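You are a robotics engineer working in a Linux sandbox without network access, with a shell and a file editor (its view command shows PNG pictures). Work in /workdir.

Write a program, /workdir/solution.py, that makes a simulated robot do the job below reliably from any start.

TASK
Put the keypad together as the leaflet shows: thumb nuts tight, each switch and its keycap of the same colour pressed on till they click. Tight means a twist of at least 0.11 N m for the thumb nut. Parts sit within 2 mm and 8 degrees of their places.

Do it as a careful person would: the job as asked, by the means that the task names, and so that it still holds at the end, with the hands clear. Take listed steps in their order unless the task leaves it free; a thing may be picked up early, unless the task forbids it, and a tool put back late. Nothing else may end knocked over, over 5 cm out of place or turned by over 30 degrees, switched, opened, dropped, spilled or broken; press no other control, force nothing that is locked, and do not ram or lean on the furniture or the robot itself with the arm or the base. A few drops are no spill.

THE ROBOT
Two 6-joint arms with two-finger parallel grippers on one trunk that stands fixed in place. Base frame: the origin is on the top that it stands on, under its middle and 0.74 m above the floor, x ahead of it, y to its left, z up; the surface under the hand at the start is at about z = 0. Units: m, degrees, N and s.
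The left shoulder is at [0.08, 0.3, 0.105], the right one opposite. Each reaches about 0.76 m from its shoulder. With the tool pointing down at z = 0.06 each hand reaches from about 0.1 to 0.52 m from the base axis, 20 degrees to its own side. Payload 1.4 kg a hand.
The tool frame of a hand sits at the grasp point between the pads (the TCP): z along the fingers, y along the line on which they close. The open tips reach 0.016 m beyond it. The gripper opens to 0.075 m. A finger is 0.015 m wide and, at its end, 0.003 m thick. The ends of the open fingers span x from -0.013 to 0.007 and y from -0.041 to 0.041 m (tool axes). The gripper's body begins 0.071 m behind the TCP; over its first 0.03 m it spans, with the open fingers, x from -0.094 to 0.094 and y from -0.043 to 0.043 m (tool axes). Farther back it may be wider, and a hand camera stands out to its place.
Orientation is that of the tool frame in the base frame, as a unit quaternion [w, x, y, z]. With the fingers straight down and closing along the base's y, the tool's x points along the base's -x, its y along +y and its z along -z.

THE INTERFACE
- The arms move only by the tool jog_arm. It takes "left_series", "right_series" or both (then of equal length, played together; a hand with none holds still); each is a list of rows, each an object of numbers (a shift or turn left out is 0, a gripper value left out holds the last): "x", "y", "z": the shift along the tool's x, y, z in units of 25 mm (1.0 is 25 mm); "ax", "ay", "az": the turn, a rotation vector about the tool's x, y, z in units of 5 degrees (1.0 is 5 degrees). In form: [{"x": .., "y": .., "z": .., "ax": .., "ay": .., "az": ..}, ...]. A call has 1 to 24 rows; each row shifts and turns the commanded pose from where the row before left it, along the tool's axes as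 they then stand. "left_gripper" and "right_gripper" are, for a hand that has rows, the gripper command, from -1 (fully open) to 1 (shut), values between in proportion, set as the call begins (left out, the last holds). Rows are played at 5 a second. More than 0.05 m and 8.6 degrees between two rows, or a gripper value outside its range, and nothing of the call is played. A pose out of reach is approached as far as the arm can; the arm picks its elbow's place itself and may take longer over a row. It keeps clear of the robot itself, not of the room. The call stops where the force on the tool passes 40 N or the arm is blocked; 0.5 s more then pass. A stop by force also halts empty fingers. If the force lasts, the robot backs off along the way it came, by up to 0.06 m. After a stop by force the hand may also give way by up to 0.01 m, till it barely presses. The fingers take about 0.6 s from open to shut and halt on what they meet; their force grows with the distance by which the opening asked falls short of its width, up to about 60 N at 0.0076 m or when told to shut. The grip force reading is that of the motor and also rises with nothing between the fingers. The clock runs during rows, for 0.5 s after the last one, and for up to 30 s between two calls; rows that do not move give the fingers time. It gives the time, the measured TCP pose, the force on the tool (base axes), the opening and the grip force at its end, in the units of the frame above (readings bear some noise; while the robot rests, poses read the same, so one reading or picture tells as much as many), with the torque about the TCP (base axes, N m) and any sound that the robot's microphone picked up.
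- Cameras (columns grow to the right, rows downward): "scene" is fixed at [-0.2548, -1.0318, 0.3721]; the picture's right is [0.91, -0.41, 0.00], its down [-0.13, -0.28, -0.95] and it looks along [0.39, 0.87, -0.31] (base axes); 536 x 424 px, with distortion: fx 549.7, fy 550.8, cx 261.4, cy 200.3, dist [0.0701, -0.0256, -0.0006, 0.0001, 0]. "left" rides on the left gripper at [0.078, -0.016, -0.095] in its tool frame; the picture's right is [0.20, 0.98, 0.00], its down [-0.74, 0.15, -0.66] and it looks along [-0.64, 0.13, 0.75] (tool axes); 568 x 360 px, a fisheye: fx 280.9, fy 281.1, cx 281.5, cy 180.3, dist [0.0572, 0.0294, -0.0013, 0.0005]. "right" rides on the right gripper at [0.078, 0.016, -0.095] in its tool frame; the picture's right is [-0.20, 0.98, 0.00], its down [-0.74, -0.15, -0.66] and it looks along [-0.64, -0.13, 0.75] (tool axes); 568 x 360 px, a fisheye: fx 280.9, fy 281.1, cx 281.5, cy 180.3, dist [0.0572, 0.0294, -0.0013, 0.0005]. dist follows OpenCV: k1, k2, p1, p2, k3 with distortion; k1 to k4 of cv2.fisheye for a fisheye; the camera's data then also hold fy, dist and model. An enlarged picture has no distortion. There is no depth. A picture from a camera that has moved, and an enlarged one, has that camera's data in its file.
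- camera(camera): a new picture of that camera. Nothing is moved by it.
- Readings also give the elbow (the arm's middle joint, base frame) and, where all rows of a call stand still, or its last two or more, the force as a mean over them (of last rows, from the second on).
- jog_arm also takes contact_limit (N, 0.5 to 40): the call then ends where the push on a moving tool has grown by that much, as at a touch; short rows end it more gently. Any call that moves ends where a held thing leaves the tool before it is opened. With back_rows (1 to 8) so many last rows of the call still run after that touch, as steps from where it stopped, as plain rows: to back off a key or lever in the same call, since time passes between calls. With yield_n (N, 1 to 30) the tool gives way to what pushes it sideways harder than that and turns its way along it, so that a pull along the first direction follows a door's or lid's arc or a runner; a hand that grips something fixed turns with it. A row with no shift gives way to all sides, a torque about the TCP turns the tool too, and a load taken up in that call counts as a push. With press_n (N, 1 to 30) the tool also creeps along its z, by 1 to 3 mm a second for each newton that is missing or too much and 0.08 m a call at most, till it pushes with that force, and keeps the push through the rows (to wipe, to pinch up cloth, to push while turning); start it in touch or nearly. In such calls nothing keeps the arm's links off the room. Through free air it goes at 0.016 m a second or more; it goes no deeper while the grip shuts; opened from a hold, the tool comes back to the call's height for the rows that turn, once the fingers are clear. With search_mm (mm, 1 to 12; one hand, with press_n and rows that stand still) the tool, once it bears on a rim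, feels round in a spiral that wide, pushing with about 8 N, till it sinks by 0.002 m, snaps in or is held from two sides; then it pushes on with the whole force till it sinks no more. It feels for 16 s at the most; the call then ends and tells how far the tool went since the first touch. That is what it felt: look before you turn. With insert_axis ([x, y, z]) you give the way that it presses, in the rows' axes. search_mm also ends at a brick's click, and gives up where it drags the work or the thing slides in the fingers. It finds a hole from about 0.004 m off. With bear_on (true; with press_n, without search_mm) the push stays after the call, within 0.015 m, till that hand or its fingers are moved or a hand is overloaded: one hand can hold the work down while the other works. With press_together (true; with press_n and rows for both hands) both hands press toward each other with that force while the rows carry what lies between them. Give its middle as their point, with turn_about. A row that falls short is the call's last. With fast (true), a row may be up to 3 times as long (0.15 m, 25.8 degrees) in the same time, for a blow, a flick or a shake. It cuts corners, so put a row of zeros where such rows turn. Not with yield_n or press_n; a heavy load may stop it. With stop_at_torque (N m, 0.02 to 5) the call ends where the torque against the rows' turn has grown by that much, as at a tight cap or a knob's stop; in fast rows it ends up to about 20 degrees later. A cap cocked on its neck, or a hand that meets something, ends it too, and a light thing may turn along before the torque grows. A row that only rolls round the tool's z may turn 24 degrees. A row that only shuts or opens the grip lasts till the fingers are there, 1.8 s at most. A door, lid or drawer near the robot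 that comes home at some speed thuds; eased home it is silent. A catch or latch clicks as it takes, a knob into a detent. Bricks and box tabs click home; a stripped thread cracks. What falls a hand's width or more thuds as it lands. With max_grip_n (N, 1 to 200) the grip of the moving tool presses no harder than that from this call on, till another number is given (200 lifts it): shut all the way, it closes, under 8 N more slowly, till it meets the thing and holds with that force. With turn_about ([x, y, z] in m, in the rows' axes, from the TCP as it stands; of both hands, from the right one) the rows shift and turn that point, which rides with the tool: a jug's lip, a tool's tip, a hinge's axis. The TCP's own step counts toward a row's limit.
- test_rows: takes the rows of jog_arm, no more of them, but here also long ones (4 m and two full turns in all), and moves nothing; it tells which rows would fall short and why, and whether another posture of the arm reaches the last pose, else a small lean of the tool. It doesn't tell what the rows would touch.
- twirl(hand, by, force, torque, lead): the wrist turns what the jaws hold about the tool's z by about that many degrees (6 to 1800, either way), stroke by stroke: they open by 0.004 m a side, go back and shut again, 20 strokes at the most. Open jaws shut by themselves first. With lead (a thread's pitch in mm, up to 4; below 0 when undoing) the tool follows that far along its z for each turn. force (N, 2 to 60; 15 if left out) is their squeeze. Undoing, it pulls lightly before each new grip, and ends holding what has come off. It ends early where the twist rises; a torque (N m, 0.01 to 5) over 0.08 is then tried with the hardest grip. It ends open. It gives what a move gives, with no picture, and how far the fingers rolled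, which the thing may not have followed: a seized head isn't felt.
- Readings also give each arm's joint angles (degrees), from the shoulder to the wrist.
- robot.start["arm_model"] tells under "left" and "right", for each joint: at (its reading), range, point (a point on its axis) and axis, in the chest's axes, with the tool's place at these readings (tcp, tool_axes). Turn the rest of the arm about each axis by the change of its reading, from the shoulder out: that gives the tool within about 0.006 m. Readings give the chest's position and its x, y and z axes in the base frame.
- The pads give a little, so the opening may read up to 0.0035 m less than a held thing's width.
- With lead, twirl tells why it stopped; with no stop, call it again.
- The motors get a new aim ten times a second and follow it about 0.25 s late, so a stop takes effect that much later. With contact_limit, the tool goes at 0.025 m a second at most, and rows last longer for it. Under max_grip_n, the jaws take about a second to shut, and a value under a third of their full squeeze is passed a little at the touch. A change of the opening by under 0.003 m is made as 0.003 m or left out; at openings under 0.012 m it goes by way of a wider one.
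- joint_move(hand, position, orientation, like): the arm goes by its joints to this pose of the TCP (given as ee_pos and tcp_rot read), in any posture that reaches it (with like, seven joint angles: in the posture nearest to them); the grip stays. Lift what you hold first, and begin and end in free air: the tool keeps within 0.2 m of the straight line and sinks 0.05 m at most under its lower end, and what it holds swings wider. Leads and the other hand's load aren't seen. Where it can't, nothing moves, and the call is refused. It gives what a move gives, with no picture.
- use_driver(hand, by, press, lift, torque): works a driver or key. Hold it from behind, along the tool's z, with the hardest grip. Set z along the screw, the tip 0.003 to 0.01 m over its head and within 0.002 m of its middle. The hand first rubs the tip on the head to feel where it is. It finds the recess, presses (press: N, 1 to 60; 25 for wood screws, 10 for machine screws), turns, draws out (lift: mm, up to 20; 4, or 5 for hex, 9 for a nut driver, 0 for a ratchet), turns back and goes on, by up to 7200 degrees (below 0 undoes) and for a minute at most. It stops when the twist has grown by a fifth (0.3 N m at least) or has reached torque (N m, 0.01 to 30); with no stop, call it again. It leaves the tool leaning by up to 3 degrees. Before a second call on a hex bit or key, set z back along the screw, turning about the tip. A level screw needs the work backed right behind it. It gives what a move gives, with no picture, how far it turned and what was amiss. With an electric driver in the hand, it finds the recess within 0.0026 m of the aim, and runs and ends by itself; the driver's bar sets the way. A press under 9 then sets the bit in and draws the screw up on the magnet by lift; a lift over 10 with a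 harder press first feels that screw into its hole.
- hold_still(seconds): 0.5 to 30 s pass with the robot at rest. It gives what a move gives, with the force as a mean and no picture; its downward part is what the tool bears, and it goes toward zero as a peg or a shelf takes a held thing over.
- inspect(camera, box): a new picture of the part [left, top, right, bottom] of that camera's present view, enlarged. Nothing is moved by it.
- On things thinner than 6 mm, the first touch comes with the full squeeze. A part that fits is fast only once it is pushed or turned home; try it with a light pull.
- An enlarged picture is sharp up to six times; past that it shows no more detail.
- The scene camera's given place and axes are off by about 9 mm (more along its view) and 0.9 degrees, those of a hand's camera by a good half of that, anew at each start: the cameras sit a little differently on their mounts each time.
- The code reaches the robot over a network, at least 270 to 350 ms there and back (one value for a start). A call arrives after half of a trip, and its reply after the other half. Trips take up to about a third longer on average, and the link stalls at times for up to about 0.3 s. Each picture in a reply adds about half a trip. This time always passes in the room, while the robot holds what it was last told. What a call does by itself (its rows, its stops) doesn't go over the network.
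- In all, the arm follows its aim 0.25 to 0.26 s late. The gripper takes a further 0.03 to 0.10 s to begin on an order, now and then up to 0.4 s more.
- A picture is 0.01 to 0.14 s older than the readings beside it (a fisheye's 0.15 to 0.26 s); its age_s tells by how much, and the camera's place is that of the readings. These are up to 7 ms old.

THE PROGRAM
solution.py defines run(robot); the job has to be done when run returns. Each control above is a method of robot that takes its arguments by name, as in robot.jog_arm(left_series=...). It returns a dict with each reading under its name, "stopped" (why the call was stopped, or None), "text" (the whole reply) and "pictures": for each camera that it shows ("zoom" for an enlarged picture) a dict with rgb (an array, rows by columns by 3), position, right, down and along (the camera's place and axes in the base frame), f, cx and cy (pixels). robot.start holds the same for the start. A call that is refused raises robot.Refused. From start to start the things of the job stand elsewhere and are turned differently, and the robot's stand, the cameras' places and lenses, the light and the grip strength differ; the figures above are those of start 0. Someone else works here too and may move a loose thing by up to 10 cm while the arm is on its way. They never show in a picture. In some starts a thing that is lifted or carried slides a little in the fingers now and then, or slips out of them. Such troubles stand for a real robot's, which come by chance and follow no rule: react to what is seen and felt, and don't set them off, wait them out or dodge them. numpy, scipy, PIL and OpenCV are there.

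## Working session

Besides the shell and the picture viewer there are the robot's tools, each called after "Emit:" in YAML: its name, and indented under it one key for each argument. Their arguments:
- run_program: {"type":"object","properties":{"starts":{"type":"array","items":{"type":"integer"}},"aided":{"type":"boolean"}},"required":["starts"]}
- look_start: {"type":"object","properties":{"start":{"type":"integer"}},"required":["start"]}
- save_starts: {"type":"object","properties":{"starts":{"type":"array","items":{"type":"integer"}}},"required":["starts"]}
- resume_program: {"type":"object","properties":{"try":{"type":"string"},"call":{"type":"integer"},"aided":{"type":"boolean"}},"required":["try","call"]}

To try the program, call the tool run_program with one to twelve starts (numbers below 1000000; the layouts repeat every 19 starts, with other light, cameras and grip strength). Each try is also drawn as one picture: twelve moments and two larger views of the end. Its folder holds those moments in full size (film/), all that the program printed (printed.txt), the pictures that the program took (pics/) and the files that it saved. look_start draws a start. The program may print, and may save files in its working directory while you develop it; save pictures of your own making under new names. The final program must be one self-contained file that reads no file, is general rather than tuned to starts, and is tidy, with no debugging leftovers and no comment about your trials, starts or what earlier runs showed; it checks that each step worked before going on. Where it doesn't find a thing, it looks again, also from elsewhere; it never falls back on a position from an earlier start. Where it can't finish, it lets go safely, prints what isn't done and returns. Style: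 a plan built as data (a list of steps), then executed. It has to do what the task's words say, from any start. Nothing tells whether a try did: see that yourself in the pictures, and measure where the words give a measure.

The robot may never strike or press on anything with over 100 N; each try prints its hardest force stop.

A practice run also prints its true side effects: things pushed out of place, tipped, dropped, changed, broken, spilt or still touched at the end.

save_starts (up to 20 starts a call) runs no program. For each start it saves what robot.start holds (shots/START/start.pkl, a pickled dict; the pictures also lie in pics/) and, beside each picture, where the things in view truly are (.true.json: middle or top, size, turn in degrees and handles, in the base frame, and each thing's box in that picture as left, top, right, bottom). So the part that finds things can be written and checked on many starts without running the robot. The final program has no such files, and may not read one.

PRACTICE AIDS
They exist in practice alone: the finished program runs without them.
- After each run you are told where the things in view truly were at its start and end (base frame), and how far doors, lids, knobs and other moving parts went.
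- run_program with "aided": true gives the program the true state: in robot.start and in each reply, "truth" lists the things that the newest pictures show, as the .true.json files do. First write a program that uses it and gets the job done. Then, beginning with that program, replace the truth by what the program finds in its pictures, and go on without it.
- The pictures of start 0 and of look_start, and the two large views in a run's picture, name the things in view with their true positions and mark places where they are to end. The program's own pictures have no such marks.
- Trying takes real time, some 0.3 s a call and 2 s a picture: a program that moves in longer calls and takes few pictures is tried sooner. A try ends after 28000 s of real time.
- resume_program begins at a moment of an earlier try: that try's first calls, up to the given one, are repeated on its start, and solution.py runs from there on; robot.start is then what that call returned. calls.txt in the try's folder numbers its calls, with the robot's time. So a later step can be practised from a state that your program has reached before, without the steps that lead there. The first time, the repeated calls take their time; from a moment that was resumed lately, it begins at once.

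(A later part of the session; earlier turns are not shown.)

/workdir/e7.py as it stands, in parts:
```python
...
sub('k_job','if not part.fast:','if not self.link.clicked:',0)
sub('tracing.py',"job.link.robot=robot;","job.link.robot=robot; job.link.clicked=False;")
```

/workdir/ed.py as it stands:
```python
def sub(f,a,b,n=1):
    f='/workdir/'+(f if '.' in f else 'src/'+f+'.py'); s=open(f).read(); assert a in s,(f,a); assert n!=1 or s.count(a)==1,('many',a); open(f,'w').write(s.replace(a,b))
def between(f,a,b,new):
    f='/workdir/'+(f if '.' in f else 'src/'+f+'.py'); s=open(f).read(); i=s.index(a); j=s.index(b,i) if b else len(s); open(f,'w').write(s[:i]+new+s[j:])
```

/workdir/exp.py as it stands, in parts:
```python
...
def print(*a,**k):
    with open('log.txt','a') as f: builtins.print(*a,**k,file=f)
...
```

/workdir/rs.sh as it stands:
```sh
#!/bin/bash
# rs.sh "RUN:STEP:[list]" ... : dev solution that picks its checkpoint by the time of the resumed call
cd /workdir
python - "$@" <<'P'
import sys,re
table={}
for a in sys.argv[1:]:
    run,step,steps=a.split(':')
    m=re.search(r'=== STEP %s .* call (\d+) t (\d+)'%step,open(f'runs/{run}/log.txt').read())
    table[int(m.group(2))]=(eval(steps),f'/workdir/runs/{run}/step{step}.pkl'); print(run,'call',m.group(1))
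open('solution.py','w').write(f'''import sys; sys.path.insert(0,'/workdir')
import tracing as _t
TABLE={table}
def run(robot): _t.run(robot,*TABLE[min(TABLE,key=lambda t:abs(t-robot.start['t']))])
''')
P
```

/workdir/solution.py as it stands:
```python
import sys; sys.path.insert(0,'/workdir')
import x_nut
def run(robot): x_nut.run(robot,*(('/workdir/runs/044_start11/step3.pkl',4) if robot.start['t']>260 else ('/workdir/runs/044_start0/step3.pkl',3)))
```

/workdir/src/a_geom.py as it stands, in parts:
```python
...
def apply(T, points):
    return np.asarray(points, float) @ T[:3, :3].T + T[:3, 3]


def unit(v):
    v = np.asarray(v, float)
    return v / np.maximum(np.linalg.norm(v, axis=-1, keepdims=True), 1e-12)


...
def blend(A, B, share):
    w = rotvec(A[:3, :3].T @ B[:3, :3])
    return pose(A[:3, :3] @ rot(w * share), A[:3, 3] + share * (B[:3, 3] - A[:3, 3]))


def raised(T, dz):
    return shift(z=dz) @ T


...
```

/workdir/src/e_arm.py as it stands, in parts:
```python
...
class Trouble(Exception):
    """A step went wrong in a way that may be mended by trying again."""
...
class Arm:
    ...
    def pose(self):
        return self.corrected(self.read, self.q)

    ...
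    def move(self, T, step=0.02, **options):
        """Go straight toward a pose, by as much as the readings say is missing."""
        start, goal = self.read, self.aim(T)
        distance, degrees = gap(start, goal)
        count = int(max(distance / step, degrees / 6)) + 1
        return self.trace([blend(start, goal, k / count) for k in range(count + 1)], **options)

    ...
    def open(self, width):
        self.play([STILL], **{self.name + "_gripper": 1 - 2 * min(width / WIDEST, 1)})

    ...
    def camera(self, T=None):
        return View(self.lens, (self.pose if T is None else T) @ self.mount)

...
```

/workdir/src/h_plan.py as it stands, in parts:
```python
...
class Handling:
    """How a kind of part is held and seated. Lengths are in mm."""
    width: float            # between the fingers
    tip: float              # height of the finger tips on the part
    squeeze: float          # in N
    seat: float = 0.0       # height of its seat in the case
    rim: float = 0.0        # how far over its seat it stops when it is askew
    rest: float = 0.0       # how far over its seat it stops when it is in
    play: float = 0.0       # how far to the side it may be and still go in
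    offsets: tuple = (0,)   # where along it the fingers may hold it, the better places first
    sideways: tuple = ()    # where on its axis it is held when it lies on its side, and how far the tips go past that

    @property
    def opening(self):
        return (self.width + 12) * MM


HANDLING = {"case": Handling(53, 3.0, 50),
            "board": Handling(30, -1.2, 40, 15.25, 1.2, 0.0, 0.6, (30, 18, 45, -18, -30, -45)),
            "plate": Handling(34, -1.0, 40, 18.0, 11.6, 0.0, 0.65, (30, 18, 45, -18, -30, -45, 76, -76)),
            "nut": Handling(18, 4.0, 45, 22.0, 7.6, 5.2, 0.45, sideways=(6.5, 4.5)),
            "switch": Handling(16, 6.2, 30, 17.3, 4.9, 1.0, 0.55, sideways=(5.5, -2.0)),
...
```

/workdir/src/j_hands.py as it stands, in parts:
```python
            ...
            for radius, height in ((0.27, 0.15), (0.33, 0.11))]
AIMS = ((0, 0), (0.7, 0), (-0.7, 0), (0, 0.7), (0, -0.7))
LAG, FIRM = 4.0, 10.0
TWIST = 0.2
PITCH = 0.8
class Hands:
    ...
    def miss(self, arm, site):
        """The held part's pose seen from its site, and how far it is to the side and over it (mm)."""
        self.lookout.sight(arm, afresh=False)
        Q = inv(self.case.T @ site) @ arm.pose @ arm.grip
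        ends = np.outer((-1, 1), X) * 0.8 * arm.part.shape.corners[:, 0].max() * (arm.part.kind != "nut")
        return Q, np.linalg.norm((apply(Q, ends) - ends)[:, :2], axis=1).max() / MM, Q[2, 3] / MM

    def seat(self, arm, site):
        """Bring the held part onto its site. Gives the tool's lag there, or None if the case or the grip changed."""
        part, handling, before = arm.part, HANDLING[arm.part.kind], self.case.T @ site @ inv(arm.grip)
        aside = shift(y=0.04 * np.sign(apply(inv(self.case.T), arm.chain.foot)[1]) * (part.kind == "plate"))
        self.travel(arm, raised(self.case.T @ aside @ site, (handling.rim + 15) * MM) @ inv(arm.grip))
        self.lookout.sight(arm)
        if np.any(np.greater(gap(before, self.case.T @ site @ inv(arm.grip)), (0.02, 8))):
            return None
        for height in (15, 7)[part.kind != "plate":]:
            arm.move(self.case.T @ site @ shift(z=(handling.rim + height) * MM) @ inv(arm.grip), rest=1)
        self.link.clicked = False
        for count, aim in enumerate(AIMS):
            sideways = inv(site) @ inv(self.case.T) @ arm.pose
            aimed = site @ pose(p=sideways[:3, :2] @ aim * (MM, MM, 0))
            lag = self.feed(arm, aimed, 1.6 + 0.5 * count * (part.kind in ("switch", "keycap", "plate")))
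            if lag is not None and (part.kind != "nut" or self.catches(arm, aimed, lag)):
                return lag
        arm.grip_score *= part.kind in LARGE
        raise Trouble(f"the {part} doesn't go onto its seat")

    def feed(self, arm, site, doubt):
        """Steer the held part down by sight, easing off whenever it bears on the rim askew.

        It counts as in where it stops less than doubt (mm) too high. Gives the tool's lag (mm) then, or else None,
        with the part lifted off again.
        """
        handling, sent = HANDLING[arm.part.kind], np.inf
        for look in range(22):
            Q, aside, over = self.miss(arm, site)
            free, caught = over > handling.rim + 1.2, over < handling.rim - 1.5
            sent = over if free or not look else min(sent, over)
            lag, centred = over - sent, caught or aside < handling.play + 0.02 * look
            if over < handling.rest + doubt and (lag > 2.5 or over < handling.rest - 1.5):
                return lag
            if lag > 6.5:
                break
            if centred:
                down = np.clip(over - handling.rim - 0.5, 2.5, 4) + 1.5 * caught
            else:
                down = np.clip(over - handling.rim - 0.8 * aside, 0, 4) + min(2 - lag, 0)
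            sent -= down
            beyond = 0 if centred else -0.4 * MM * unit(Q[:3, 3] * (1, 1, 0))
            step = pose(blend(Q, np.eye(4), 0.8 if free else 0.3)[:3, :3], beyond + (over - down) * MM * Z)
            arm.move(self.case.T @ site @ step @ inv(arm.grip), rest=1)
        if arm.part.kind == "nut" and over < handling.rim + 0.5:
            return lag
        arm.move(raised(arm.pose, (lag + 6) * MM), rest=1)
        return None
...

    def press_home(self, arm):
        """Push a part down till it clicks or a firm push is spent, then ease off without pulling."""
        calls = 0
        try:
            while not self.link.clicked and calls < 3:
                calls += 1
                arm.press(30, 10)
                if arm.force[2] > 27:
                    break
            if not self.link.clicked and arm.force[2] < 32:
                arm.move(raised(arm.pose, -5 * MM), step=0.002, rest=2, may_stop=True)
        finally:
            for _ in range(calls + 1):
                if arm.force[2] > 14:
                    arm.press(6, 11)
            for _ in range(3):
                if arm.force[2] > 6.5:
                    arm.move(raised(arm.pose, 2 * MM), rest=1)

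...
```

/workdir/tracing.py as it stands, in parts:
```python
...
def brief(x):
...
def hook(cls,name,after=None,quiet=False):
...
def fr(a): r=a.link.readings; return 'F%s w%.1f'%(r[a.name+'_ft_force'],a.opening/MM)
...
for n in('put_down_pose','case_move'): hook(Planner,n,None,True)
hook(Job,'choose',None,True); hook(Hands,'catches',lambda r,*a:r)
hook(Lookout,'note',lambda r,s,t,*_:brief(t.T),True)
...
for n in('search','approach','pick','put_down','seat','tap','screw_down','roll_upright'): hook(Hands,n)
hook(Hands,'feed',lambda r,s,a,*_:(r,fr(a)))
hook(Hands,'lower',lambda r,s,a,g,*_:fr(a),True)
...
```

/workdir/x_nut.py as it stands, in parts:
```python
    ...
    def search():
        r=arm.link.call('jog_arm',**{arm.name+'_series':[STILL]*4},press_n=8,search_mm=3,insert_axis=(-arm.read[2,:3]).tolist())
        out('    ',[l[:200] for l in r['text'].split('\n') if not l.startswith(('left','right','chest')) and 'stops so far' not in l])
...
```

Emit:
resume_program:
  try: "044_start11"
  call: 238

```text
start 11: the program ran to its end; ended at 743 s after 328 calls; force stops 0; side effects: keys nut0 is still touched; picture: runs/049_start11/film.png
truly, at the start (base frame, m): keypad case middle [0.384, 0.19, 0.015], turned -179.0 degrees; circuit board middle [0.431, 0.368, 0.013], turned -88.0 degrees; switch plate middle [0.452, -0.144, 0.016], turned -86.0 degrees; thumb nut middle [0.244, 0.452, 0.012], turned 146.0 degrees; thumb nut middle [0.292, -0.103, 0.012], turned 130.0 degrees; red switch middle [0.359, 0.304, 0.014], turned -71.0 degrees; orange switch middle [0.363, 0.458, 0.014], turned -88.0 degrees; yellow switch middle [0.458, 0.279, 0.014], turned 115.0 degrees; green switch middle [0.343, 0.125, 0.008], turned 110.0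 degrees; blue switch middle [0.558, 0.289, 0.008], turned -120.0 degrees; purple switch middle [0.163, 0.343, 0.008], turned -177.0 degrees; red keycap middle [0.469, 0.088, 0.006], turned -162.0 degrees; orange keycap middle [0.15, 0.027, 0.006], turned -39.0 degrees; yellow keycap middle [0.375, -0.003, 0.006], turned 29.0 degrees; green keycap middle [0.193, -0.144, 0.006], turned 3.0 degrees; blue keycap middle [0.205, -0.082, 0.006], turned -160.0 degrees
truly, at the end (base frame, m): keypad case middle [0.357, 0.202, 0.015], turned 180.0 degrees; circuit board middle [0.357, 0.2, 0.014], turned 180.0 degrees; switch plate middle [0.357, 0.201, 0.02], turned 0.0 degrees; thumb nut middle [0.271, 0.2, 0.044], turned 178.0 degrees; thumb nut middle [0.292, -0.103, 0.012], turned 130.0 degrees; red switch middle [0.359, 0.304, 0.014], turned -71.0 degrees; orange switch middle [0.363, 0.458, 0.014], turned -88.0 degrees; yellow switch middle [0.458, 0.278, 0.014], turned 115.0 degrees; green switch middle [0.413, 0.137, 0.008], turned 121.0 degrees; blue switch middle [0.558, 0.289, 0.008], turned -120.0 degrees; purple switch middle [0.163, 0.343, 0.008], turned -177.0 degrees; red keycap middle [0.469, 0.088, 0.006], turned -162.0 degrees; orange keycap middle [0.15, 0.027, 0.006], turned -39.0 degrees; yellow keycap middle [0.375, -0.003, 0.006], turned 29.0 degrees; green keycap middle [0.193, -0.144, 0.006], turned 3.0 degrees; blue keycap middle [0.205, -0.082, 0.006], turned -160.0 degrees
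```

Emit:
resume_program:
  try: "044_start0"
  call: 175

```text
start 0: the program ran to its end; ended at 682 s after 351 calls; force stops 0; side effects: keys nut1 is still touched; picture: runs/050_start0/film.png
truly, at the start (base frame, m): keypad case middle [0.333, -0.187, 0.015], turned -72.0 degrees; circuit board middle [0.352, 0.06, 0.013], turned -90.0 degrees; switch plate middle [0.334, -0.424, 0.016], turned -90.0 degrees; thumb nut middle [0.151, 0.158, 0.012], turned -114.0 degrees; thumb nut middle [0.402, -0.426, 0.006], turned -81.0 degrees; red switch middle [0.107, 0.104, 0.008], turned -6.0 degrees; orange switch middle [0.205, -0.154, 0.008], turned 74.0 degrees; yellow switch middle [0.323, 0.15, 0.014], turned 28.0 degrees; green switch middle [0.307, -0.037, 0.014], turned 131.0 degrees; blue switch middle [0.038, -0.102, 0.008], turned -143.0 degrees; purple switch middle [0.437, 0.056, 0.008], turned 127.0 degrees; red keycap middle [0.286, -0.471, 0.012], turned 30.0 degrees; orange keycap middle [0.226, -0.254, 0.006], turned -160.0 degrees; yellow keycap middle [0.143, -0.448, 0.012], turned 45.0 degrees; green keycap middle [0.088, -0.445, 0.006], turned -156.0 degrees; blue keycap middle [0.245, -0.206, 0.006], turned 35.0 degrees
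truly, at the end (base frame, m): keypad case middle [0.331, -0.19, 0.015], turned -70.0 degrees; circuit board middle [0.333, -0.19, 0.014], turned -70.0 degrees; switch plate middle [0.331, -0.19, 0.02], turned 110.0 degrees; thumb nut middle [0.151, 0.158, 0.012], turned -114.0 degrees; thumb nut middle [0.303, -0.11, 0.043], turned 153.0 degrees; red switch middle [0.107, 0.104, 0.008], turned -6.0 degrees; orange switch middle [0.205, -0.154, 0.008], turned 74.0 degrees; yellow switch middle [0.323, 0.15, 0.014], turned 28.0 degrees; green switch middle [0.307, -0.037, 0.014], turned 131.0 degrees; blue switch middle [0.038, -0.102, 0.008], turned -143.0 degrees; purple switch middle [0.437, 0.056, 0.008], turned 127.0 degrees; red keycap middle [0.286, -0.471, 0.012], turned 30.0 degrees; orange keycap middle [0.226, -0.254, 0.006], turned -160.0 degrees; yellow keycap middle [0.143, -0.448, 0.012], turned 45.0 degrees; green keycap middle [0.088, -0.445, 0.006], turned -156.0 degrees; blue keycap middle [0.245, -0.206, 0.006], turned 35.0 degrees
```

```bash
cd /workdir; cat runs/049*/x.txt runs/050*/x.txt | cut -c1-330
```

```text
     ['t: 355.4', 'the left tool went since the first touch: [0.0001, -0.0003, 0.0001]']
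search (0, 0) lag 6.3 [ 0.1 -0.   5.9] F[1. 0. 6.] -> [ 0.2 -1.2  5.8] F[-1.  3. 10.] dz -0.3 18s
     ['t: 391.6', 'the left tool went since the first touch: [0.0004, 0.0001, 0.0001]']
search (0.9, 0) lag 4.1 [ 0.6 -0.5  5.7] F[ 1. -2.  3.] -> [ 0.5 -1.6  5.7] F[-0.  1. 10.] dz -0.4 18s
     ['t: 426.1', 'the left tool went since the first touch: [0.0004, 0.0, 0.0001]']
search (0, 0.9) lag 5.8 [-0.6  0.9  5.5] F[-1. -0.  3.] -> [-0.7 -0.5  5.3] F[-1.  2. 11.] dz -0.5 18s
     ['t: 464.5', 'the left tool went since the first touch: [0.0, -0.0004, 0.0001]']
search (-0.9, 0) lag 4.4 [-0.7  0.6  5.4] F[1. 0. 2.] -> [-1.  -0.9  5.4] F[1. 1. 8.] dz -0.2 19s
     ['t: 505.2', 'the left tool went since the first touch: [0.0, -0.0003, 0.0001]']
search (0, -0.9) lag 4.3 [ 0.2 -0.8  5.3] F[-0.  0.  3.] -> [ 0.2 -2.1  5.3] F[ 1.  2. 10.] dz 0.1 19s
wig2.5 (0, 0) lag 6.1 [-0.   0.7  5.2] F[ 0. -0.  4.] -> [-0.3  0.4  5.3] F[0. 0. 4.] dz 0.2 6s
wig2.5 (0.9, 0) lag 5.8 [ 1.2 -0.4  5.3] F[1. 1. 4.] -> [ 1.3 -0.5  5.3] F[2. 1. 6.] dz 0.0 6s
wig2.5 (0, 0.9) lag 3.3 [0.  1.  5.3] F[-1.  0.  2.] -> [2.  1.5 2. ] F[ 1.  0. -2.] dz -3.0 6s
wig2.5 (-0.9, 0) lag 4.3 [-0.1 -0.8  5. ] F[ 1. -0.  5.] -> [-0.2 -1.   5. ] F[1. 0. 4.] dz 0.0 6s
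wig2.5 (0, -0.9) lag 4.8 [-0.7 -0.   4.9] F[ 0. -1.  4.] -> [-0.1 -0.3  4.8] F[0. 0. 4.] dz -0.1 6s
wig4 (0, 0) lag 3.9 [ 0.4 -0.2  4.8] F[0. 0. 3.] -> [ 0.1 -1.7  4.9] F[0. 1. 4.] dz -0.1 6s
wig4 (0.9, 0) lag 3.4 [0.6 0.1 4.8] F[1. 0. 4.] -> [ 0.3 -0.8  4.8] F[ 0. -1.  4.] dz -0.2 6s
wig4 (0, 0.9) lag 4.6 [-0.   1.   4.7] F[1. 1. 3.] -> [-1.6 -1.1  4.8] F[ 0. -0.  3.] dz -0.0 6s
wig4 (-0.9, 0) lag 3.5 [-1.2  0.2  4.8] F[-0. -1.  1.] -> [2.2 1.8 1.8] F[ 2. -1.  2.] dz -3.0 6s
wig4 (0, -0.9) lag 4.3 [-0.3 -0.8  5. ] F[0. 0. 3.] -> [ 1.3 -1.1  5.1] F[ 1. -0.  3.] dz -0.1 6s
     ['t: 280.4', 'the right tool went since the first touch: [0.0003, 0.0001, 0.0002]']
search (0, 0) lag 4.6 [ 0.1 -0.6  6.2] F[1. 0. 6.] -> [ 0.  -2.2  6.4] F[-2.  0. 11.] dz -0.4 19s
     ['t: 312.6', 'the right tool went since the first touch: [0.0, 0.0001, -0.0014]']
search (0.9, 0) lag 2.3 [1.7 0.8 2.7] F[0. 0. 1.] -> [2.4 1.  1.8] F[-5.  1.  9.] dz -1.8 19s
     ['t: 348.4', 'the right tool went since the first touch: [0.0005, 0.0002, 0.0001]']
search (0, 0.9) lag 3.9 [-0.1 -0.   5.3] F[1. 0. 3.] -> [ 0.2 -1.5  5.3] F[-0.  0. 12.] dz -0.4 18s
     ['t: 384.8', 'the right tool went since the first touch: [0.0004, 0.0, 0.0001]']
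search (-0.9, 0) lag 2.7 [-0.1 -0.6  6.4] F[ 0. -0.  2.] -> [ 0.4 -2.4  5.6] F[-2.  0. 10.] dz -1.2 19s
     ['t: 422.7', 'the right tool went since the first touch: [0.0004, 0.0001, 0.0001]']
search (0, -0.9) lag 4.5 [-0.7 -0.6  5.8] F[2. 1. 2.] -> [-0.5 -2.   5.7] F[-0.  0. 11.] dz -0.6 19s
wig2.5 (0, 0) lag 3.9 [ 0.4 -0.1  5.8] F[2. 2. 3.] -> [1.9 1.  2.5] F[ 0.  0. -2.] dz -3.1 6s
wig2.5 (0.9, 0) lag 4.5 [1.4 0.3 5.2] F[0. 0. 2.] -> [1.9 0.9 2.7] F[-0. -0.  0.] dz -2.3 6s
wig2.5 (0, 0.9) lag 4.1 [-0.3  1.6  6.1] F[-0. -1.  2.] -> [-0.5  1.1  6.1] F[1. 0. 3.] dz -0.1 6s
wig2.5 (-0.9, 0) lag 6.4 [-1.2 -0.2  6.1] F[1. 1. 4.] -> [-1.2 -0.4  6. ] F[-0. -0.  2.] dz -0.1 6s
wig2.5 (0, -0.9) lag 2.5 [-0.3 -0.6  6.1] F[-1.  0.  2.] -> [-0.5 -1.4  6.2] F[-0. -0.  2.] dz -0.0 6s
wig4 (0, 0) lag 2.5 [ 0.  -0.   6.1] F[1. 2. 4.] -> [1.9 0.9 2.6] F[ 1. -0.  0.] dz -2.2 6s
wig4 (0.9, 0) lag 3.6 [ 0.7 -0.5  6.2] F[2. 1. 2.] -> [2.1 0.9 2.5] F[3. 3. 1.] dz -2.3 6s
wig4 (0, 0.9) lag 5.9 [-0.3 -0.1  6.1] F[2. 2. 3.] -> [-0.1 -0.6  6. ] F[2. 0. 3.] dz 0.1 6s
wig4 (-0.9, 0) lag 4.8 [-1.  -0.3  6.1] F[2. 0. 3.] -> [-3.  -2.9  6.2] F[0. 0. 3.] dz -0.2 6s
wig4 (0, -0.9) lag 4.1 [-0.3 -0.8  6.3] F[-1. -1.  1.] -> [ 0.2 -3.2  6.5] F[0. 1. 2.] dz -0.1 6s
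```

```bash
cd /workdir; grep -n "SQ" -B2 runs/049_start11/log.txt runs/050_start0/log.txt | cut -c1-150; ls runs/049_start11/dbg | head -8; ls runs/050_start0/dbg | head -8; ls runs/050_start0/pics | head -20; cat mont.py
```

```text
runs/049_start11/log.txt-16-  252 settle(L <249 453 52 h-152 t0> 0.0056 3) -> None [ 1.  -1.5  2.3  0.1  0.2 -0. ] 
runs/049_start11/log.txt-17-    253 refit brass nut 0.96 n162 d [-0.7 -0.1  0.   0.1  0.6 -0. ]
runs/049_start11/log.txt:18:SQ brass nut 0.75 0.74 [-0.  -0.   0.1 -0.5 -0.   0.1] [-0.   0.1 -0.1  0.4  0.2 -0.1]
--
runs/050_start0/log.txt-16-  189 settle(R <405 -429 47 h80 t0> 0.0056 3) -> None [ 1.1 -1.   4.7  0.4  0.   0. ] 
runs/050_start0/log.txt-17-    190 refit brass nut 0.90 n164 d [ 0.  -0.1  0.   0.4  0.9 -0. ]
runs/050_start0/log.txt:18:SQ brass nut 0.70 0.66 [-0.2 -0.2  0.3 -0.9 -0.1 -0.1] [ 0.2  0.2 -0.3  0.8  0.3  0.1]
0243_brass_nut.jpg
0246_brass_nut.jpg
0248_brass_nut.jpg
0253_brass_nut.jpg
0257_case.jpg
0257_sight.jpg
0259_sight.jpg
0261_sight.jpg
0181_brass_nut.jpg
0183_brass_nut.jpg
0183_brass_nut.pkl
0185_brass_nut.jpg
0185_brass_nut.pkl
0190_brass_nut.jpg
0195_case.jpg
0195_sight.jpg
207_zoom.json
207_zoom.png
213_zoom.json
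213_zoom.png
216_zoom.json
216_zoom.png
218_zoom.json
218_zoom.png
223_zoom.json
223_zoom.png
229_zoom.json
229_zoom.png
231_zoom.json
231_zoom.png
233_zoom.json
233_zoom.png
235_zoom.json
235_zoom.png
237_zoom.json
237_zoom.png
import sys, cv2, numpy as np
def mont(files, out, cols=3, scale=1.0, label=True):
    ims=[cv2.imread(f) for f in files]
    h=max(i.shape[0] for i in ims); w=max(i.shape[1] for i in ims)
    h=int(h*scale); w=int(w*scale)
    rows=(len(ims)+cols-1)//cols
    M=np.zeros((rows*h,cols*w,3),np.uint8)
    for k,(i,f) in enumerate(zip(ims,files)):
        i=cv2.resize(i,None,fx=scale,fy=scale,interpolation=cv2.INTER_AREA if scale<1 else cv2.INTER_CUBIC)[:h,:w]
        if label: cv2.putText(i,f[-28:],(3,12),cv2.FONT_HERSHEY_SIMPLEX,0.4,(0,255,255),1)
        r,c=divmod(k,cols); M[r*h:r*h+i.shape[0],c*w:c*w+i.shape[1]]=i
    cv2.imwrite(out,M)
if __name__=='__main__':
    mont(sys.argv[4:],sys.argv[1],int(sys.argv[2]),float(sys.argv[3]))
```

```bash
cd /workdir && python mont.py v/a.png 2 1.2 runs/049_start11/dbg/0253_brass_nut.jpg runs/049_start11/dbg/0261_sight.jpg runs/050_start0/dbg/0190_brass_nut.jpg runs/050_start0/dbg/0201_sight.jpg; ls runs/050_start0/pics | wc -l; ls runs/044_start0/pics | wc -l
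```

```text
328
682
```

View /workdir/v/a.png

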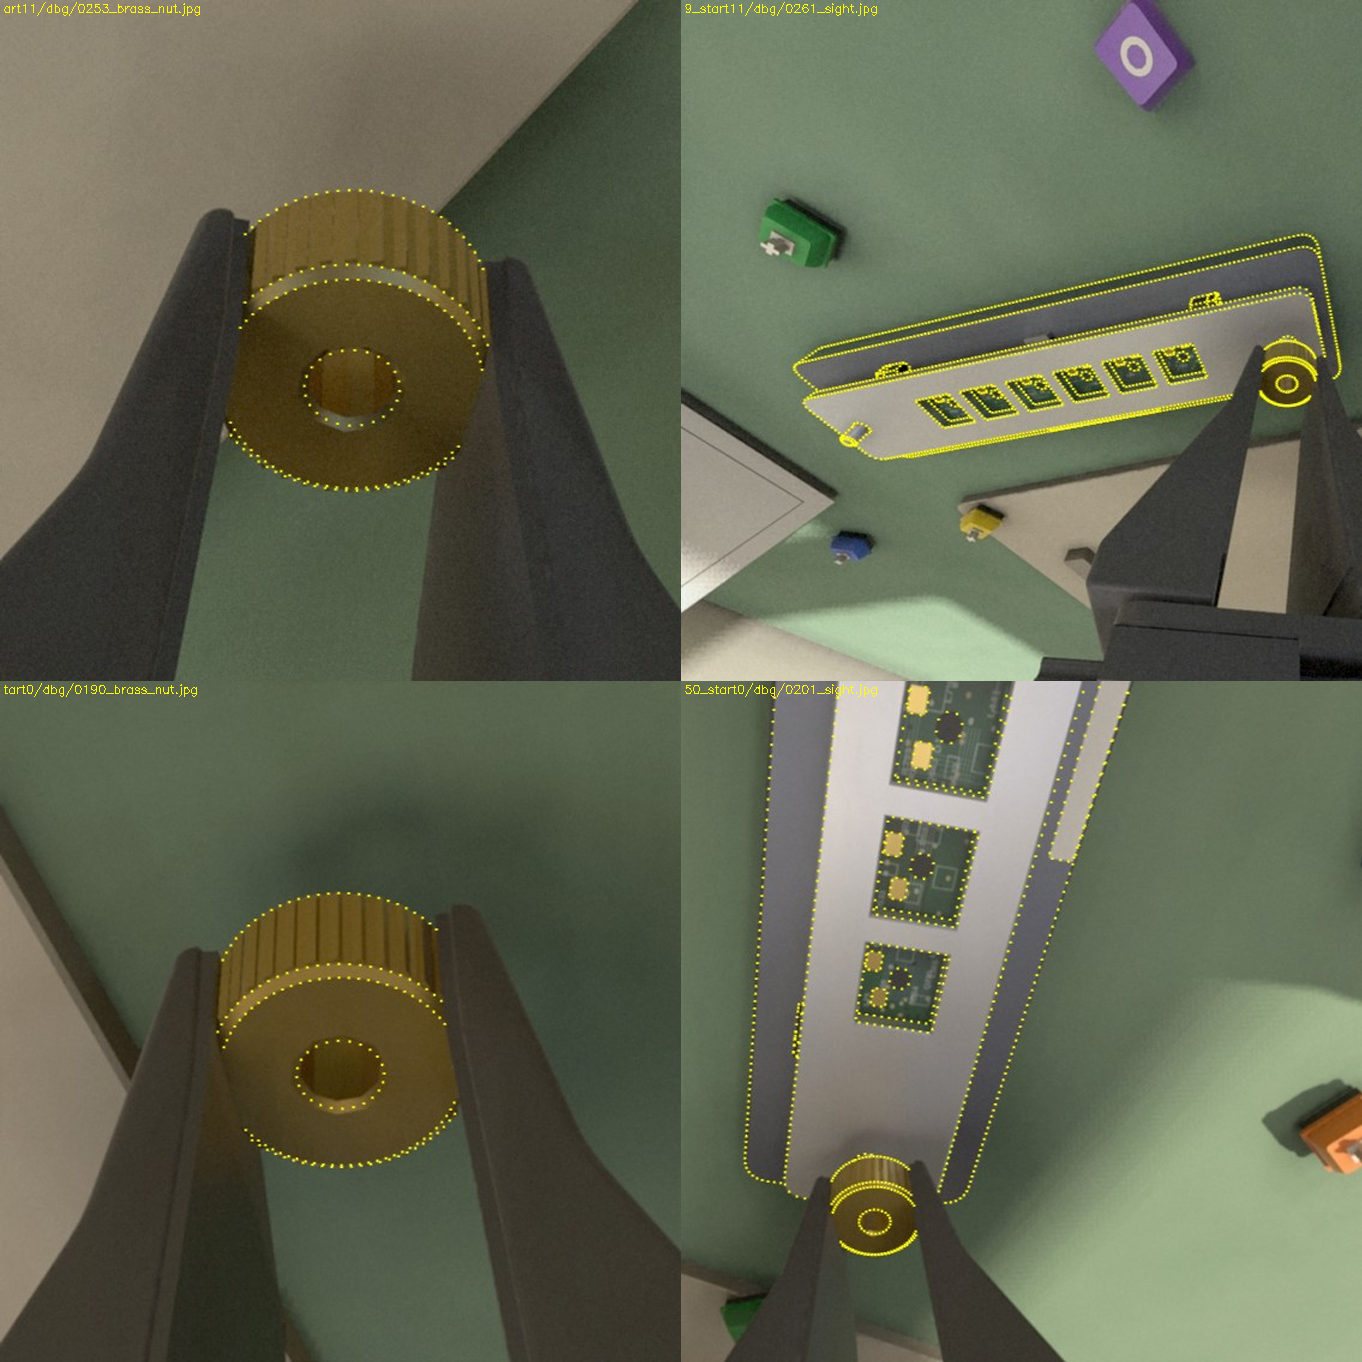

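```bash
cd /workdir && cat > n3.py <<'E'
import re,glob,sys,collections
import numpy as np
S=collections.defaultdict(list); F=collections.defaultdict(list)
for run in sys.argv[1:]:
  for d in sorted(glob.glob(f'runs/{run}_start*')):
    last=None;n=0
    for l in open(d+'/log.txt'):
        if '=== STEP' in l: kind=l.split(' call')[0].split()[-1]
        if ' feed(' in l: n=0
        if ' miss ' in l: last=np.array(re.search(r'miss \[(.*?)\]',l).group(1).split(),float); n+=1
        if l.strip().startswith('= (') and "'F[" in l:
            (F if 'None' in l else S)[kind].append((last[2],n,d[5:]))
for k in S:
    a=np.array([x[0] for x in S[k]]); print(k,len(a),'pct',np.percentile(a,[0,5,25,50,75,90,95,100]).round(1),'looks %.1f'%np.mean([x[1] for x in S[k]]))
    print('   fails',[(x[0].item(),x[1]) for x in F[k] if x[2] not in('044_start5','044_start7')])
E
python n3.py 043 044
```

```text
board 22 pct [-0.4 -0.3  0.2  0.4  0.9  1.1  1.3  1.5] looks 6.5
   fails []
plate 22 pct [-0.6 -0.6 -0.4 -0.   0.3  0.4  0.6  1. ] looks 9.1
   fails [(11.2, 7)]
nut 70 pct [2.7 3.3 4.8 5.6 6.1 6.4 6.9 8. ] looks 7.9
   fails [(8.2, 15)]
switch 103 pct [0.2 0.4 0.9 1.2 1.6 1.9 2.2 2.4] looks 7.2
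   fails [(5.4, 6), (3.8, 17), (3.8, 7)]
keycap 102 pct [0.3 0.5 0.8 1.1 1.5 1.8 2.1 2.8] looks 7.0
   fails [(8.4, 22), (2.6, 22)]
```

```bash
cd /workdir && cat > e1.py <<'E'
from ed import *
between('j_hands','''        self.link.clicked = False
        for count, aim in enumerate(AIMS):''','''    def press_home(''','''        self.link.clicked = False
        for aim in AIMS[part.kind != "nut":]:
            sideways = inv(site) @ inv(self.case.T) @ arm.pose
            inside = -np.inf if aim == AIMS[0] else handling.rest + handling.doubt
            over, lag = self.feed(arm, site @ pose(p=sideways[:3, :2] @ aim * (MM, MM, 0)), inside)
            if over < inside:
                return lag
            if part.kind in SMALL and lag > LAG:  # the rim's height tells its distance better than its size does
                ray = apply(inv(self.case.T @ site), arm.camera().eye[:3, 3])
                site = site @ pose(p=ray / ray[2] * np.clip(over - handling.rim, -4, 4) * MM)
            arm.move(raised(arm.pose, (lag + 5) * MM), rest=1)
        arm.grip_score *= part.kind in LARGE
        raise Trouble(f"the {part} doesn't go onto its seat")

    def feed(self, arm, site, inside):
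        """Steer the held part down by sight till it stops, easing off whenever it bears on the rim askew.

        Below the height inside, a light touch is enough. Gives its height over the site and the tool's lag (mm).
        """
        handling, sent, over = HANDLING[arm.part.kind], np.inf, np.inf
        for look in range(LOOKS):
            before, (Q, aside, over) = over, self.miss(arm, site)
            high, caught = over > handling.rim + 1.2, over < handling.rim - 1.5
            sent = over if high and over < before - 1 else min(sent, over)
            lag, centred = over - sent, caught or aside < handling.play + 0.02 * look
            if lag > (2.5 if over < inside else 6.5) or over < inside - 3.1 or look == LOOKS - 1:
                return over, lag
            if centred:
                down = np.clip(over - handling.rim - 0.5, 2.5, 4) + 1.5 * caught
            else:
                down = np.clip(over - handling.rim - 0.8 * aside, 0, 4) + min(2 - lag, 0)
            sent -= down
            beyond = 0 if centred else -0.4 * MM * unit(Q[:3, 3] * (1, 1, 0))
            step = pose(blend(Q, np.eye(4), 0.8 if high else 0.3)[:3, :3], beyond + (over - down) * MM * Z)
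            arm.move(self.case.T @ site @ step @ inv(arm.grip), rest=1)

''')
sub('j_hands','''AIMS = ((0, 0), (0.7, 0), (-0.7, 0), (0, 0.7), (0, -0.7))
LAG, FIRM = 4.0, 10.0
''','''AIMS = ((0, 3), (0, 0), (0, 0), (0, 0), (0, 0.6), (0, -0.6), (0.7, 0), (-0.7, 0))  # the first feels for a stud's top
LOOKS = 22
LAG = 4.0
''')
sub('h_plan','''    offsets: tuple = (0,)  ''','''    doubt: float = 1.6      # how much too high it may seem and still be in
    offsets: tuple = (0,)  ''')
sub('h_plan','0.6, (30, 18, 45, -18, -30, -45))','0.6, offsets=(30, 18, 45, -18, -30, -45))')
sub('h_plan','0.65, (30, 18, 45, -18, -30, -45, 76, -76))','0.65, offsets=(30, 18, 45, -18, -30, -45, 76, -76))')
sub('h_plan','7.6, 5.2, 0.45, sideways','7.6, 5.2, 0.45, 1.2, sideways')
sub('tracing.py',"; hook(Hands,'catches',lambda r,*a:r)","")
sub('tracing.py',"hook(Hands,'feed',lambda r,s,a,*_:(r,fr(a)))","hook(Hands,'feed',lambda r,s,a,*_:('fed',brief(r),fr(a)))")
E
python e1.py; ./rs.sh "044_start11:3:[3,4]" "044_start0:3:[3,4]" "044_start7:5:[5,6,7]"; python -c "import tracing"
```

```text
044_start11 call 238
044_start0 call 175
044_start7 call 417
```

Emit:
resume_program:
  try: "044_start11"
  call: 238

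```text
start 11: the program ran to its end; ended at 884 s after 299 calls; force stops 0; side effects: none; picture: runs/051_start11/film.png
truly, at the start (base frame, m): keypad case middle [0.384, 0.19, 0.015], turned -179.0 degrees; circuit board middle [0.431, 0.368, 0.013], turned -88.0 degrees; switch plate middle [0.452, -0.144, 0.016], turned -86.0 degrees; thumb nut middle [0.244, 0.452, 0.012], turned 146.0 degrees; thumb nut middle [0.292, -0.103, 0.012], turned 130.0 degrees; red switch middle [0.359, 0.304, 0.014], turned -71.0 degrees; orange switch middle [0.363, 0.458, 0.014], turned -88.0 degrees; yellow switch middle [0.458, 0.279, 0.014], turned 115.0 degrees; green switch middle [0.343, 0.125, 0.008], turned 110.0 degrees; blue switch middle [0.558, 0.289, 0.008], turned -120.0 degrees; purple switch middle [0.163, 0.343, 0.008], turned -177.0 degrees; red keycap middle [0.469, 0.088, 0.006], turned -162.0 degrees; orange keycap middle [0.15, 0.027, 0.006], turned -39.0 degrees; yellow keycap middle [0.375, -0.003, 0.006], turned 29.0 degrees; green keycap middle [0.193, -0.144, 0.006], turned 3.0 degrees; blue keycap middle [0.205, -0.082, 0.006], turned -160.0 degrees
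truly, at the end (base frame, m): keypad case middle [0.357, 0.201, 0.015], turned -180.0 degrees; circuit board middle [0.357, 0.199, 0.014], turned -180.0 degrees; switch plate middle [0.357, 0.201, 0.02], turned 1.0 degrees; thumb nut middle [0.443, 0.202, 0.028], turned 171.0 degrees; thumb nut middle [0.271, 0.2, 0.028], turned 128.0 degrees; red switch middle [0.359, 0.304, 0.014], turned -71.0 degrees; orange switch middle [0.363, 0.458, 0.014], turned -88.0 degrees; yellow switch middle [0.458, 0.278, 0.014], turned 115.0 degrees; green switch middle [0.413, 0.137, 0.008], turned 121.0 degrees; blue switch middle [0.558, 0.289, 0.008], turned -120.0 degrees; purple switch middle [0.163, 0.343, 0.008], turned -177.0 degrees; red keycap middle [0.469, 0.088, 0.006], turned -162.0 degrees; orange keycap middle [0.15, 0.027, 0.006], turned -39.0 degrees; yellow keycap middle [0.375, -0.003, 0.006], turned 29.0 degrees; green keycap middle [0.193, -0.144, 0.006], turned 3.0 degrees; blue keycap middle [0.205, -0.082, 0.006], turned -160.0 degrees
undone 0
```

Emit:
resume_program:
  try: "044_start0"
  call: 175

```text
start 0: the program ran to its end; ended at 796 s after 298 calls; force stops 0; side effects: none; picture: runs/052_start0/film.png
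truly, at the start (base frame, m): keypad case middle [0.333, -0.187, 0.015], turned -72.0 degrees; circuit board middle [0.352, 0.06, 0.013], turned -90.0 degrees; switch plate middle [0.334, -0.424, 0.016], turned -90.0 degrees; thumb nut middle [0.151, 0.158, 0.012], turned -114.0 degrees; thumb nut middle [0.402, -0.426, 0.006], turned -81.0 degrees; red switch middle [0.107, 0.104, 0.008], turned -6.0 degrees; orange switch middle [0.205, -0.154, 0.008], turned 74.0 degrees; yellow switch middle [0.323, 0.15, 0.014], turned 28.0 degrees; green switch middle [0.307, -0.037, 0.014], turned 131.0 degrees; blue switch middle [0.038, -0.102, 0.008], turned -143.0 degrees; purple switch middle [0.437, 0.056, 0.008], turned 127.0 degrees; red keycap middle [0.286, -0.471, 0.012], turned 30.0 degrees; orange keycap middle [0.226, -0.254, 0.006], turned -160.0 degrees; yellow keycap middle [0.143, -0.448, 0.012], turned 45.0 degrees; green keycap middle [0.088, -0.445, 0.006], turned -156.0 degrees; blue keycap middle [0.245, -0.206, 0.006], turned 35.0 degrees
truly, at the end (base frame, m): keypad case middle [0.331, -0.188, 0.015], turned -72.0 degrees; circuit board middle [0.333, -0.187, 0.014], turned -72.0 degrees; switch plate middle [0.331, -0.188, 0.02], turned 108.0 degrees; thumb nut middle [0.357, -0.27, 0.028], turned -33.0 degrees; thumb nut middle [0.305, -0.106, 0.028], turned 132.0 degrees; red switch middle [0.107, 0.104, 0.008], turned -6.0 degrees; orange switch middle [0.205, -0.154, 0.008], turned 74.0 degrees; yellow switch middle [0.323, 0.15, 0.014], turned 28.0 degrees; green switch middle [0.307, -0.037, 0.014], turned 131.0 degrees; blue switch middle [0.038, -0.102, 0.008], turned -143.0 degrees; purple switch middle [0.437, 0.056, 0.008],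 turned 127.0 degrees; red keycap middle [0.286, -0.471, 0.012], turned 30.0 degrees; orange keycap middle [0.226, -0.254, 0.006], turned -160.0 degrees; yellow keycap middle [0.143, -0.448, 0.012], turned 45.0 degrees; green keycap middle [0.088, -0.445, 0.006], turned -156.0 degrees; blue keycap middle [0.245, -0.206, 0.006], turned 35.0 degrees
undone 0
```

Emit:
resume_program:
  try: "044_start7"
  call: 417

```text
start 7: the program ran to its end; ended at 954 s after 157 calls; force stops 0; side effects: none; picture: runs/053_start7/film.png
truly, at the start (base frame, m): keypad case middle [0.36, -0.175, 0.015], turned -85.0 degrees; circuit board middle [0.43, 0.06, 0.013], turned -86.0 degrees; switch plate middle [0.444, -0.431, 0.016], turned -91.0 degrees; thumb nut middle [0.267, -0.129, 0.006], turned -152.0 degrees; thumb nut middle [0.291, -0.476, 0.012], turned 125.0 degrees; red switch middle [0.427, -0.183, 0.008], turned -129.0 degrees; orange switch middle [0.138, 0.191, 0.008], turned -38.0 degrees; yellow switch middle [0.199, -0.205, 0.008], turned -147.0 degrees; green switch middle [0.295, -0.294, 0.008], turned -118.0 degrees; blue switch middle [0.532, 0.093, 0.008], turned 137.0 degrees; purple switch middle [0.469, -0.097, 0.008], turned 142.0 degrees; red keycap middle [0.162, -0.344, 0.006], turned -13.0 degrees; orange keycap middle [0.174, -0.577, 0.006], turned -93.0 degrees; yellow keycap middle [0.39, -0.347, 0.012], turned -102.0 degrees; green keycap middle [0.258, -0.196, 0.006], turned 101.0 degrees; blue keycap middle [0.473, -0.17, 0.006], turned 89.0 degrees
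truly, at the end (base frame, m): keypad case middle [0.361, -0.176, 0.015], turned -85.0 degrees; circuit board middle [0.363, -0.175, 0.014], turned -85.0 degrees; switch plate middle [0.361, -0.176, 0.02], turned 95.0 degrees; thumb nut middle [0.368, -0.261, 0.028], turned 171.0 degrees; thumb nut middle [0.353, -0.09, 0.028], turned -95.0 degrees; red switch middle [0.356, -0.128, 0.025], turned -85.0 degrees; orange switch middle [0.358, -0.147, 0.025], turned 96.0 degrees; yellow switch middle [0.36, -0.166, 0.025], turned 5.0 degrees; green switch middle [0.295, -0.294, 0.008], turned -118.0 degrees; blue switch middle [0.532, 0.093, 0.008], turned 137.0 degrees; purple switch middle [0.469, -0.097, 0.008], turned 142.0 degrees; red keycap middle [0.162, -0.344, 0.006], turned -13.0 degrees; orange keycap middle [0.174, -0.577, 0.006], turned -93.0 degrees; yellow keycap middle [0.39, -0.347, 0.012], turned -102.0 degrees; green keycap middle [0.258, -0.196, 0.006], turned 101.0 degrees; blue keycap middle [0.473, -0.17, 0.006], turned 89.0 degrees
undone 0
```

```bash
cd /workdir; for r in runs/051* runs/052* runs/053*; do echo "## $r"; grep -v ' note(\|check_grip(\| sight(' $r/log.txt | grep -B1 "'fed'\|PRINT" | grep -v '^--' | cut -c1-120; done
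```

```text
## runs/051_start11
    284 miss [ 0.  -0.2  6.5 -0.1  0.1  0. ] 0.20 F[1.1, -0.5, 4.5] w15.9
    = ('fed', '[6.52 8.47]', 'F[1.1, -0.5, 4.5] w15.9')
    300 miss [ 0.9  0.7  4.2 -0.2 -0.3 -0.2] 1.14 F[0.8, -0.4, 3.8] w15.9
    = ('fed', '[4.16 6.32]', 'F[0.8, -0.4, 3.8] w15.9')
    431 miss [ 0.1 -0.   5.9  0.  -0.4  0. ] 0.08 F[0.8, 2.2, 8.9] w16.6
    = ('fed', '[5.86 9.87]', 'F[0.8, 2.2, 8.9] w16.6')
    449 miss [ 0.4  0.8  4.3 -0.2 -0.1  0.1] 0.93 F[0.1, 0.1, 2.0] w16.6
    = ('fed', '[4.27 3.01]', 'F[0.1, 0.1, 2.0] w16.6')
## runs/052_start0
    219 miss [ 0.   0.   6.3 -0.1 -0.3 -0.2] 0.06 F[-0.1, 0.7, 3.4] w15.6
    = ('fed', '[6.31 6.72]', 'F[-0.1, 0.7, 3.4] w15.6')
    235 miss [ 0.8  0.5  4.  -0.1  0.1  0.3] 0.96 F[-0.6, 0.3, 4.0] w15.6
    = ('fed', '[3.97 5.54]', 'F[-0.6, 0.3, 4.0] w15.6')
    375 miss [-0.2  0.2  7.4  0.1  0.  -0.2] 0.32 F[0.4, 1.3, 5.2] w16.5
    = ('fed', '[7.42 8.52]', 'F[0.4, 1.3, 5.2] w16.5')
    387 miss [-0.6 -0.2  6.3 -0.3  0.5  0.3] 0.62 F[-0.6, 0.9, 1.3] w16.5
    = ('fed', '[6.29 4.76]', 'F[-0.6, 0.9, 1.3] w16.5')
## runs/053_start7
    449 miss [ 0.4  0.2  1.2 -0.1 -0.1 -0.1] 0.46 F[0.7, 0.3, 2.7] w14.4
    = ('fed', '[1.16 2.55]', 'F[0.7, 0.3, 2.7] w14.4')
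    512 miss [ 0.5 -0.   1.8 -0.  -0.2  0.3] 0.47 F[0.0, 0.2, 2.1] w14.4
    = ('fed', '[1.78 4.87]', 'F[0.0, 0.2, 2.1] w14.4')
    562 miss [ 0.2 -0.2  1.5 -0.2  0.1 -0. ] 0.26 F[0.2, 0.3, 3.5] w12.9
    = ('fed', '[1.54 3.52]', 'F[0.2, 0.3, 3.5] w12.9')
```

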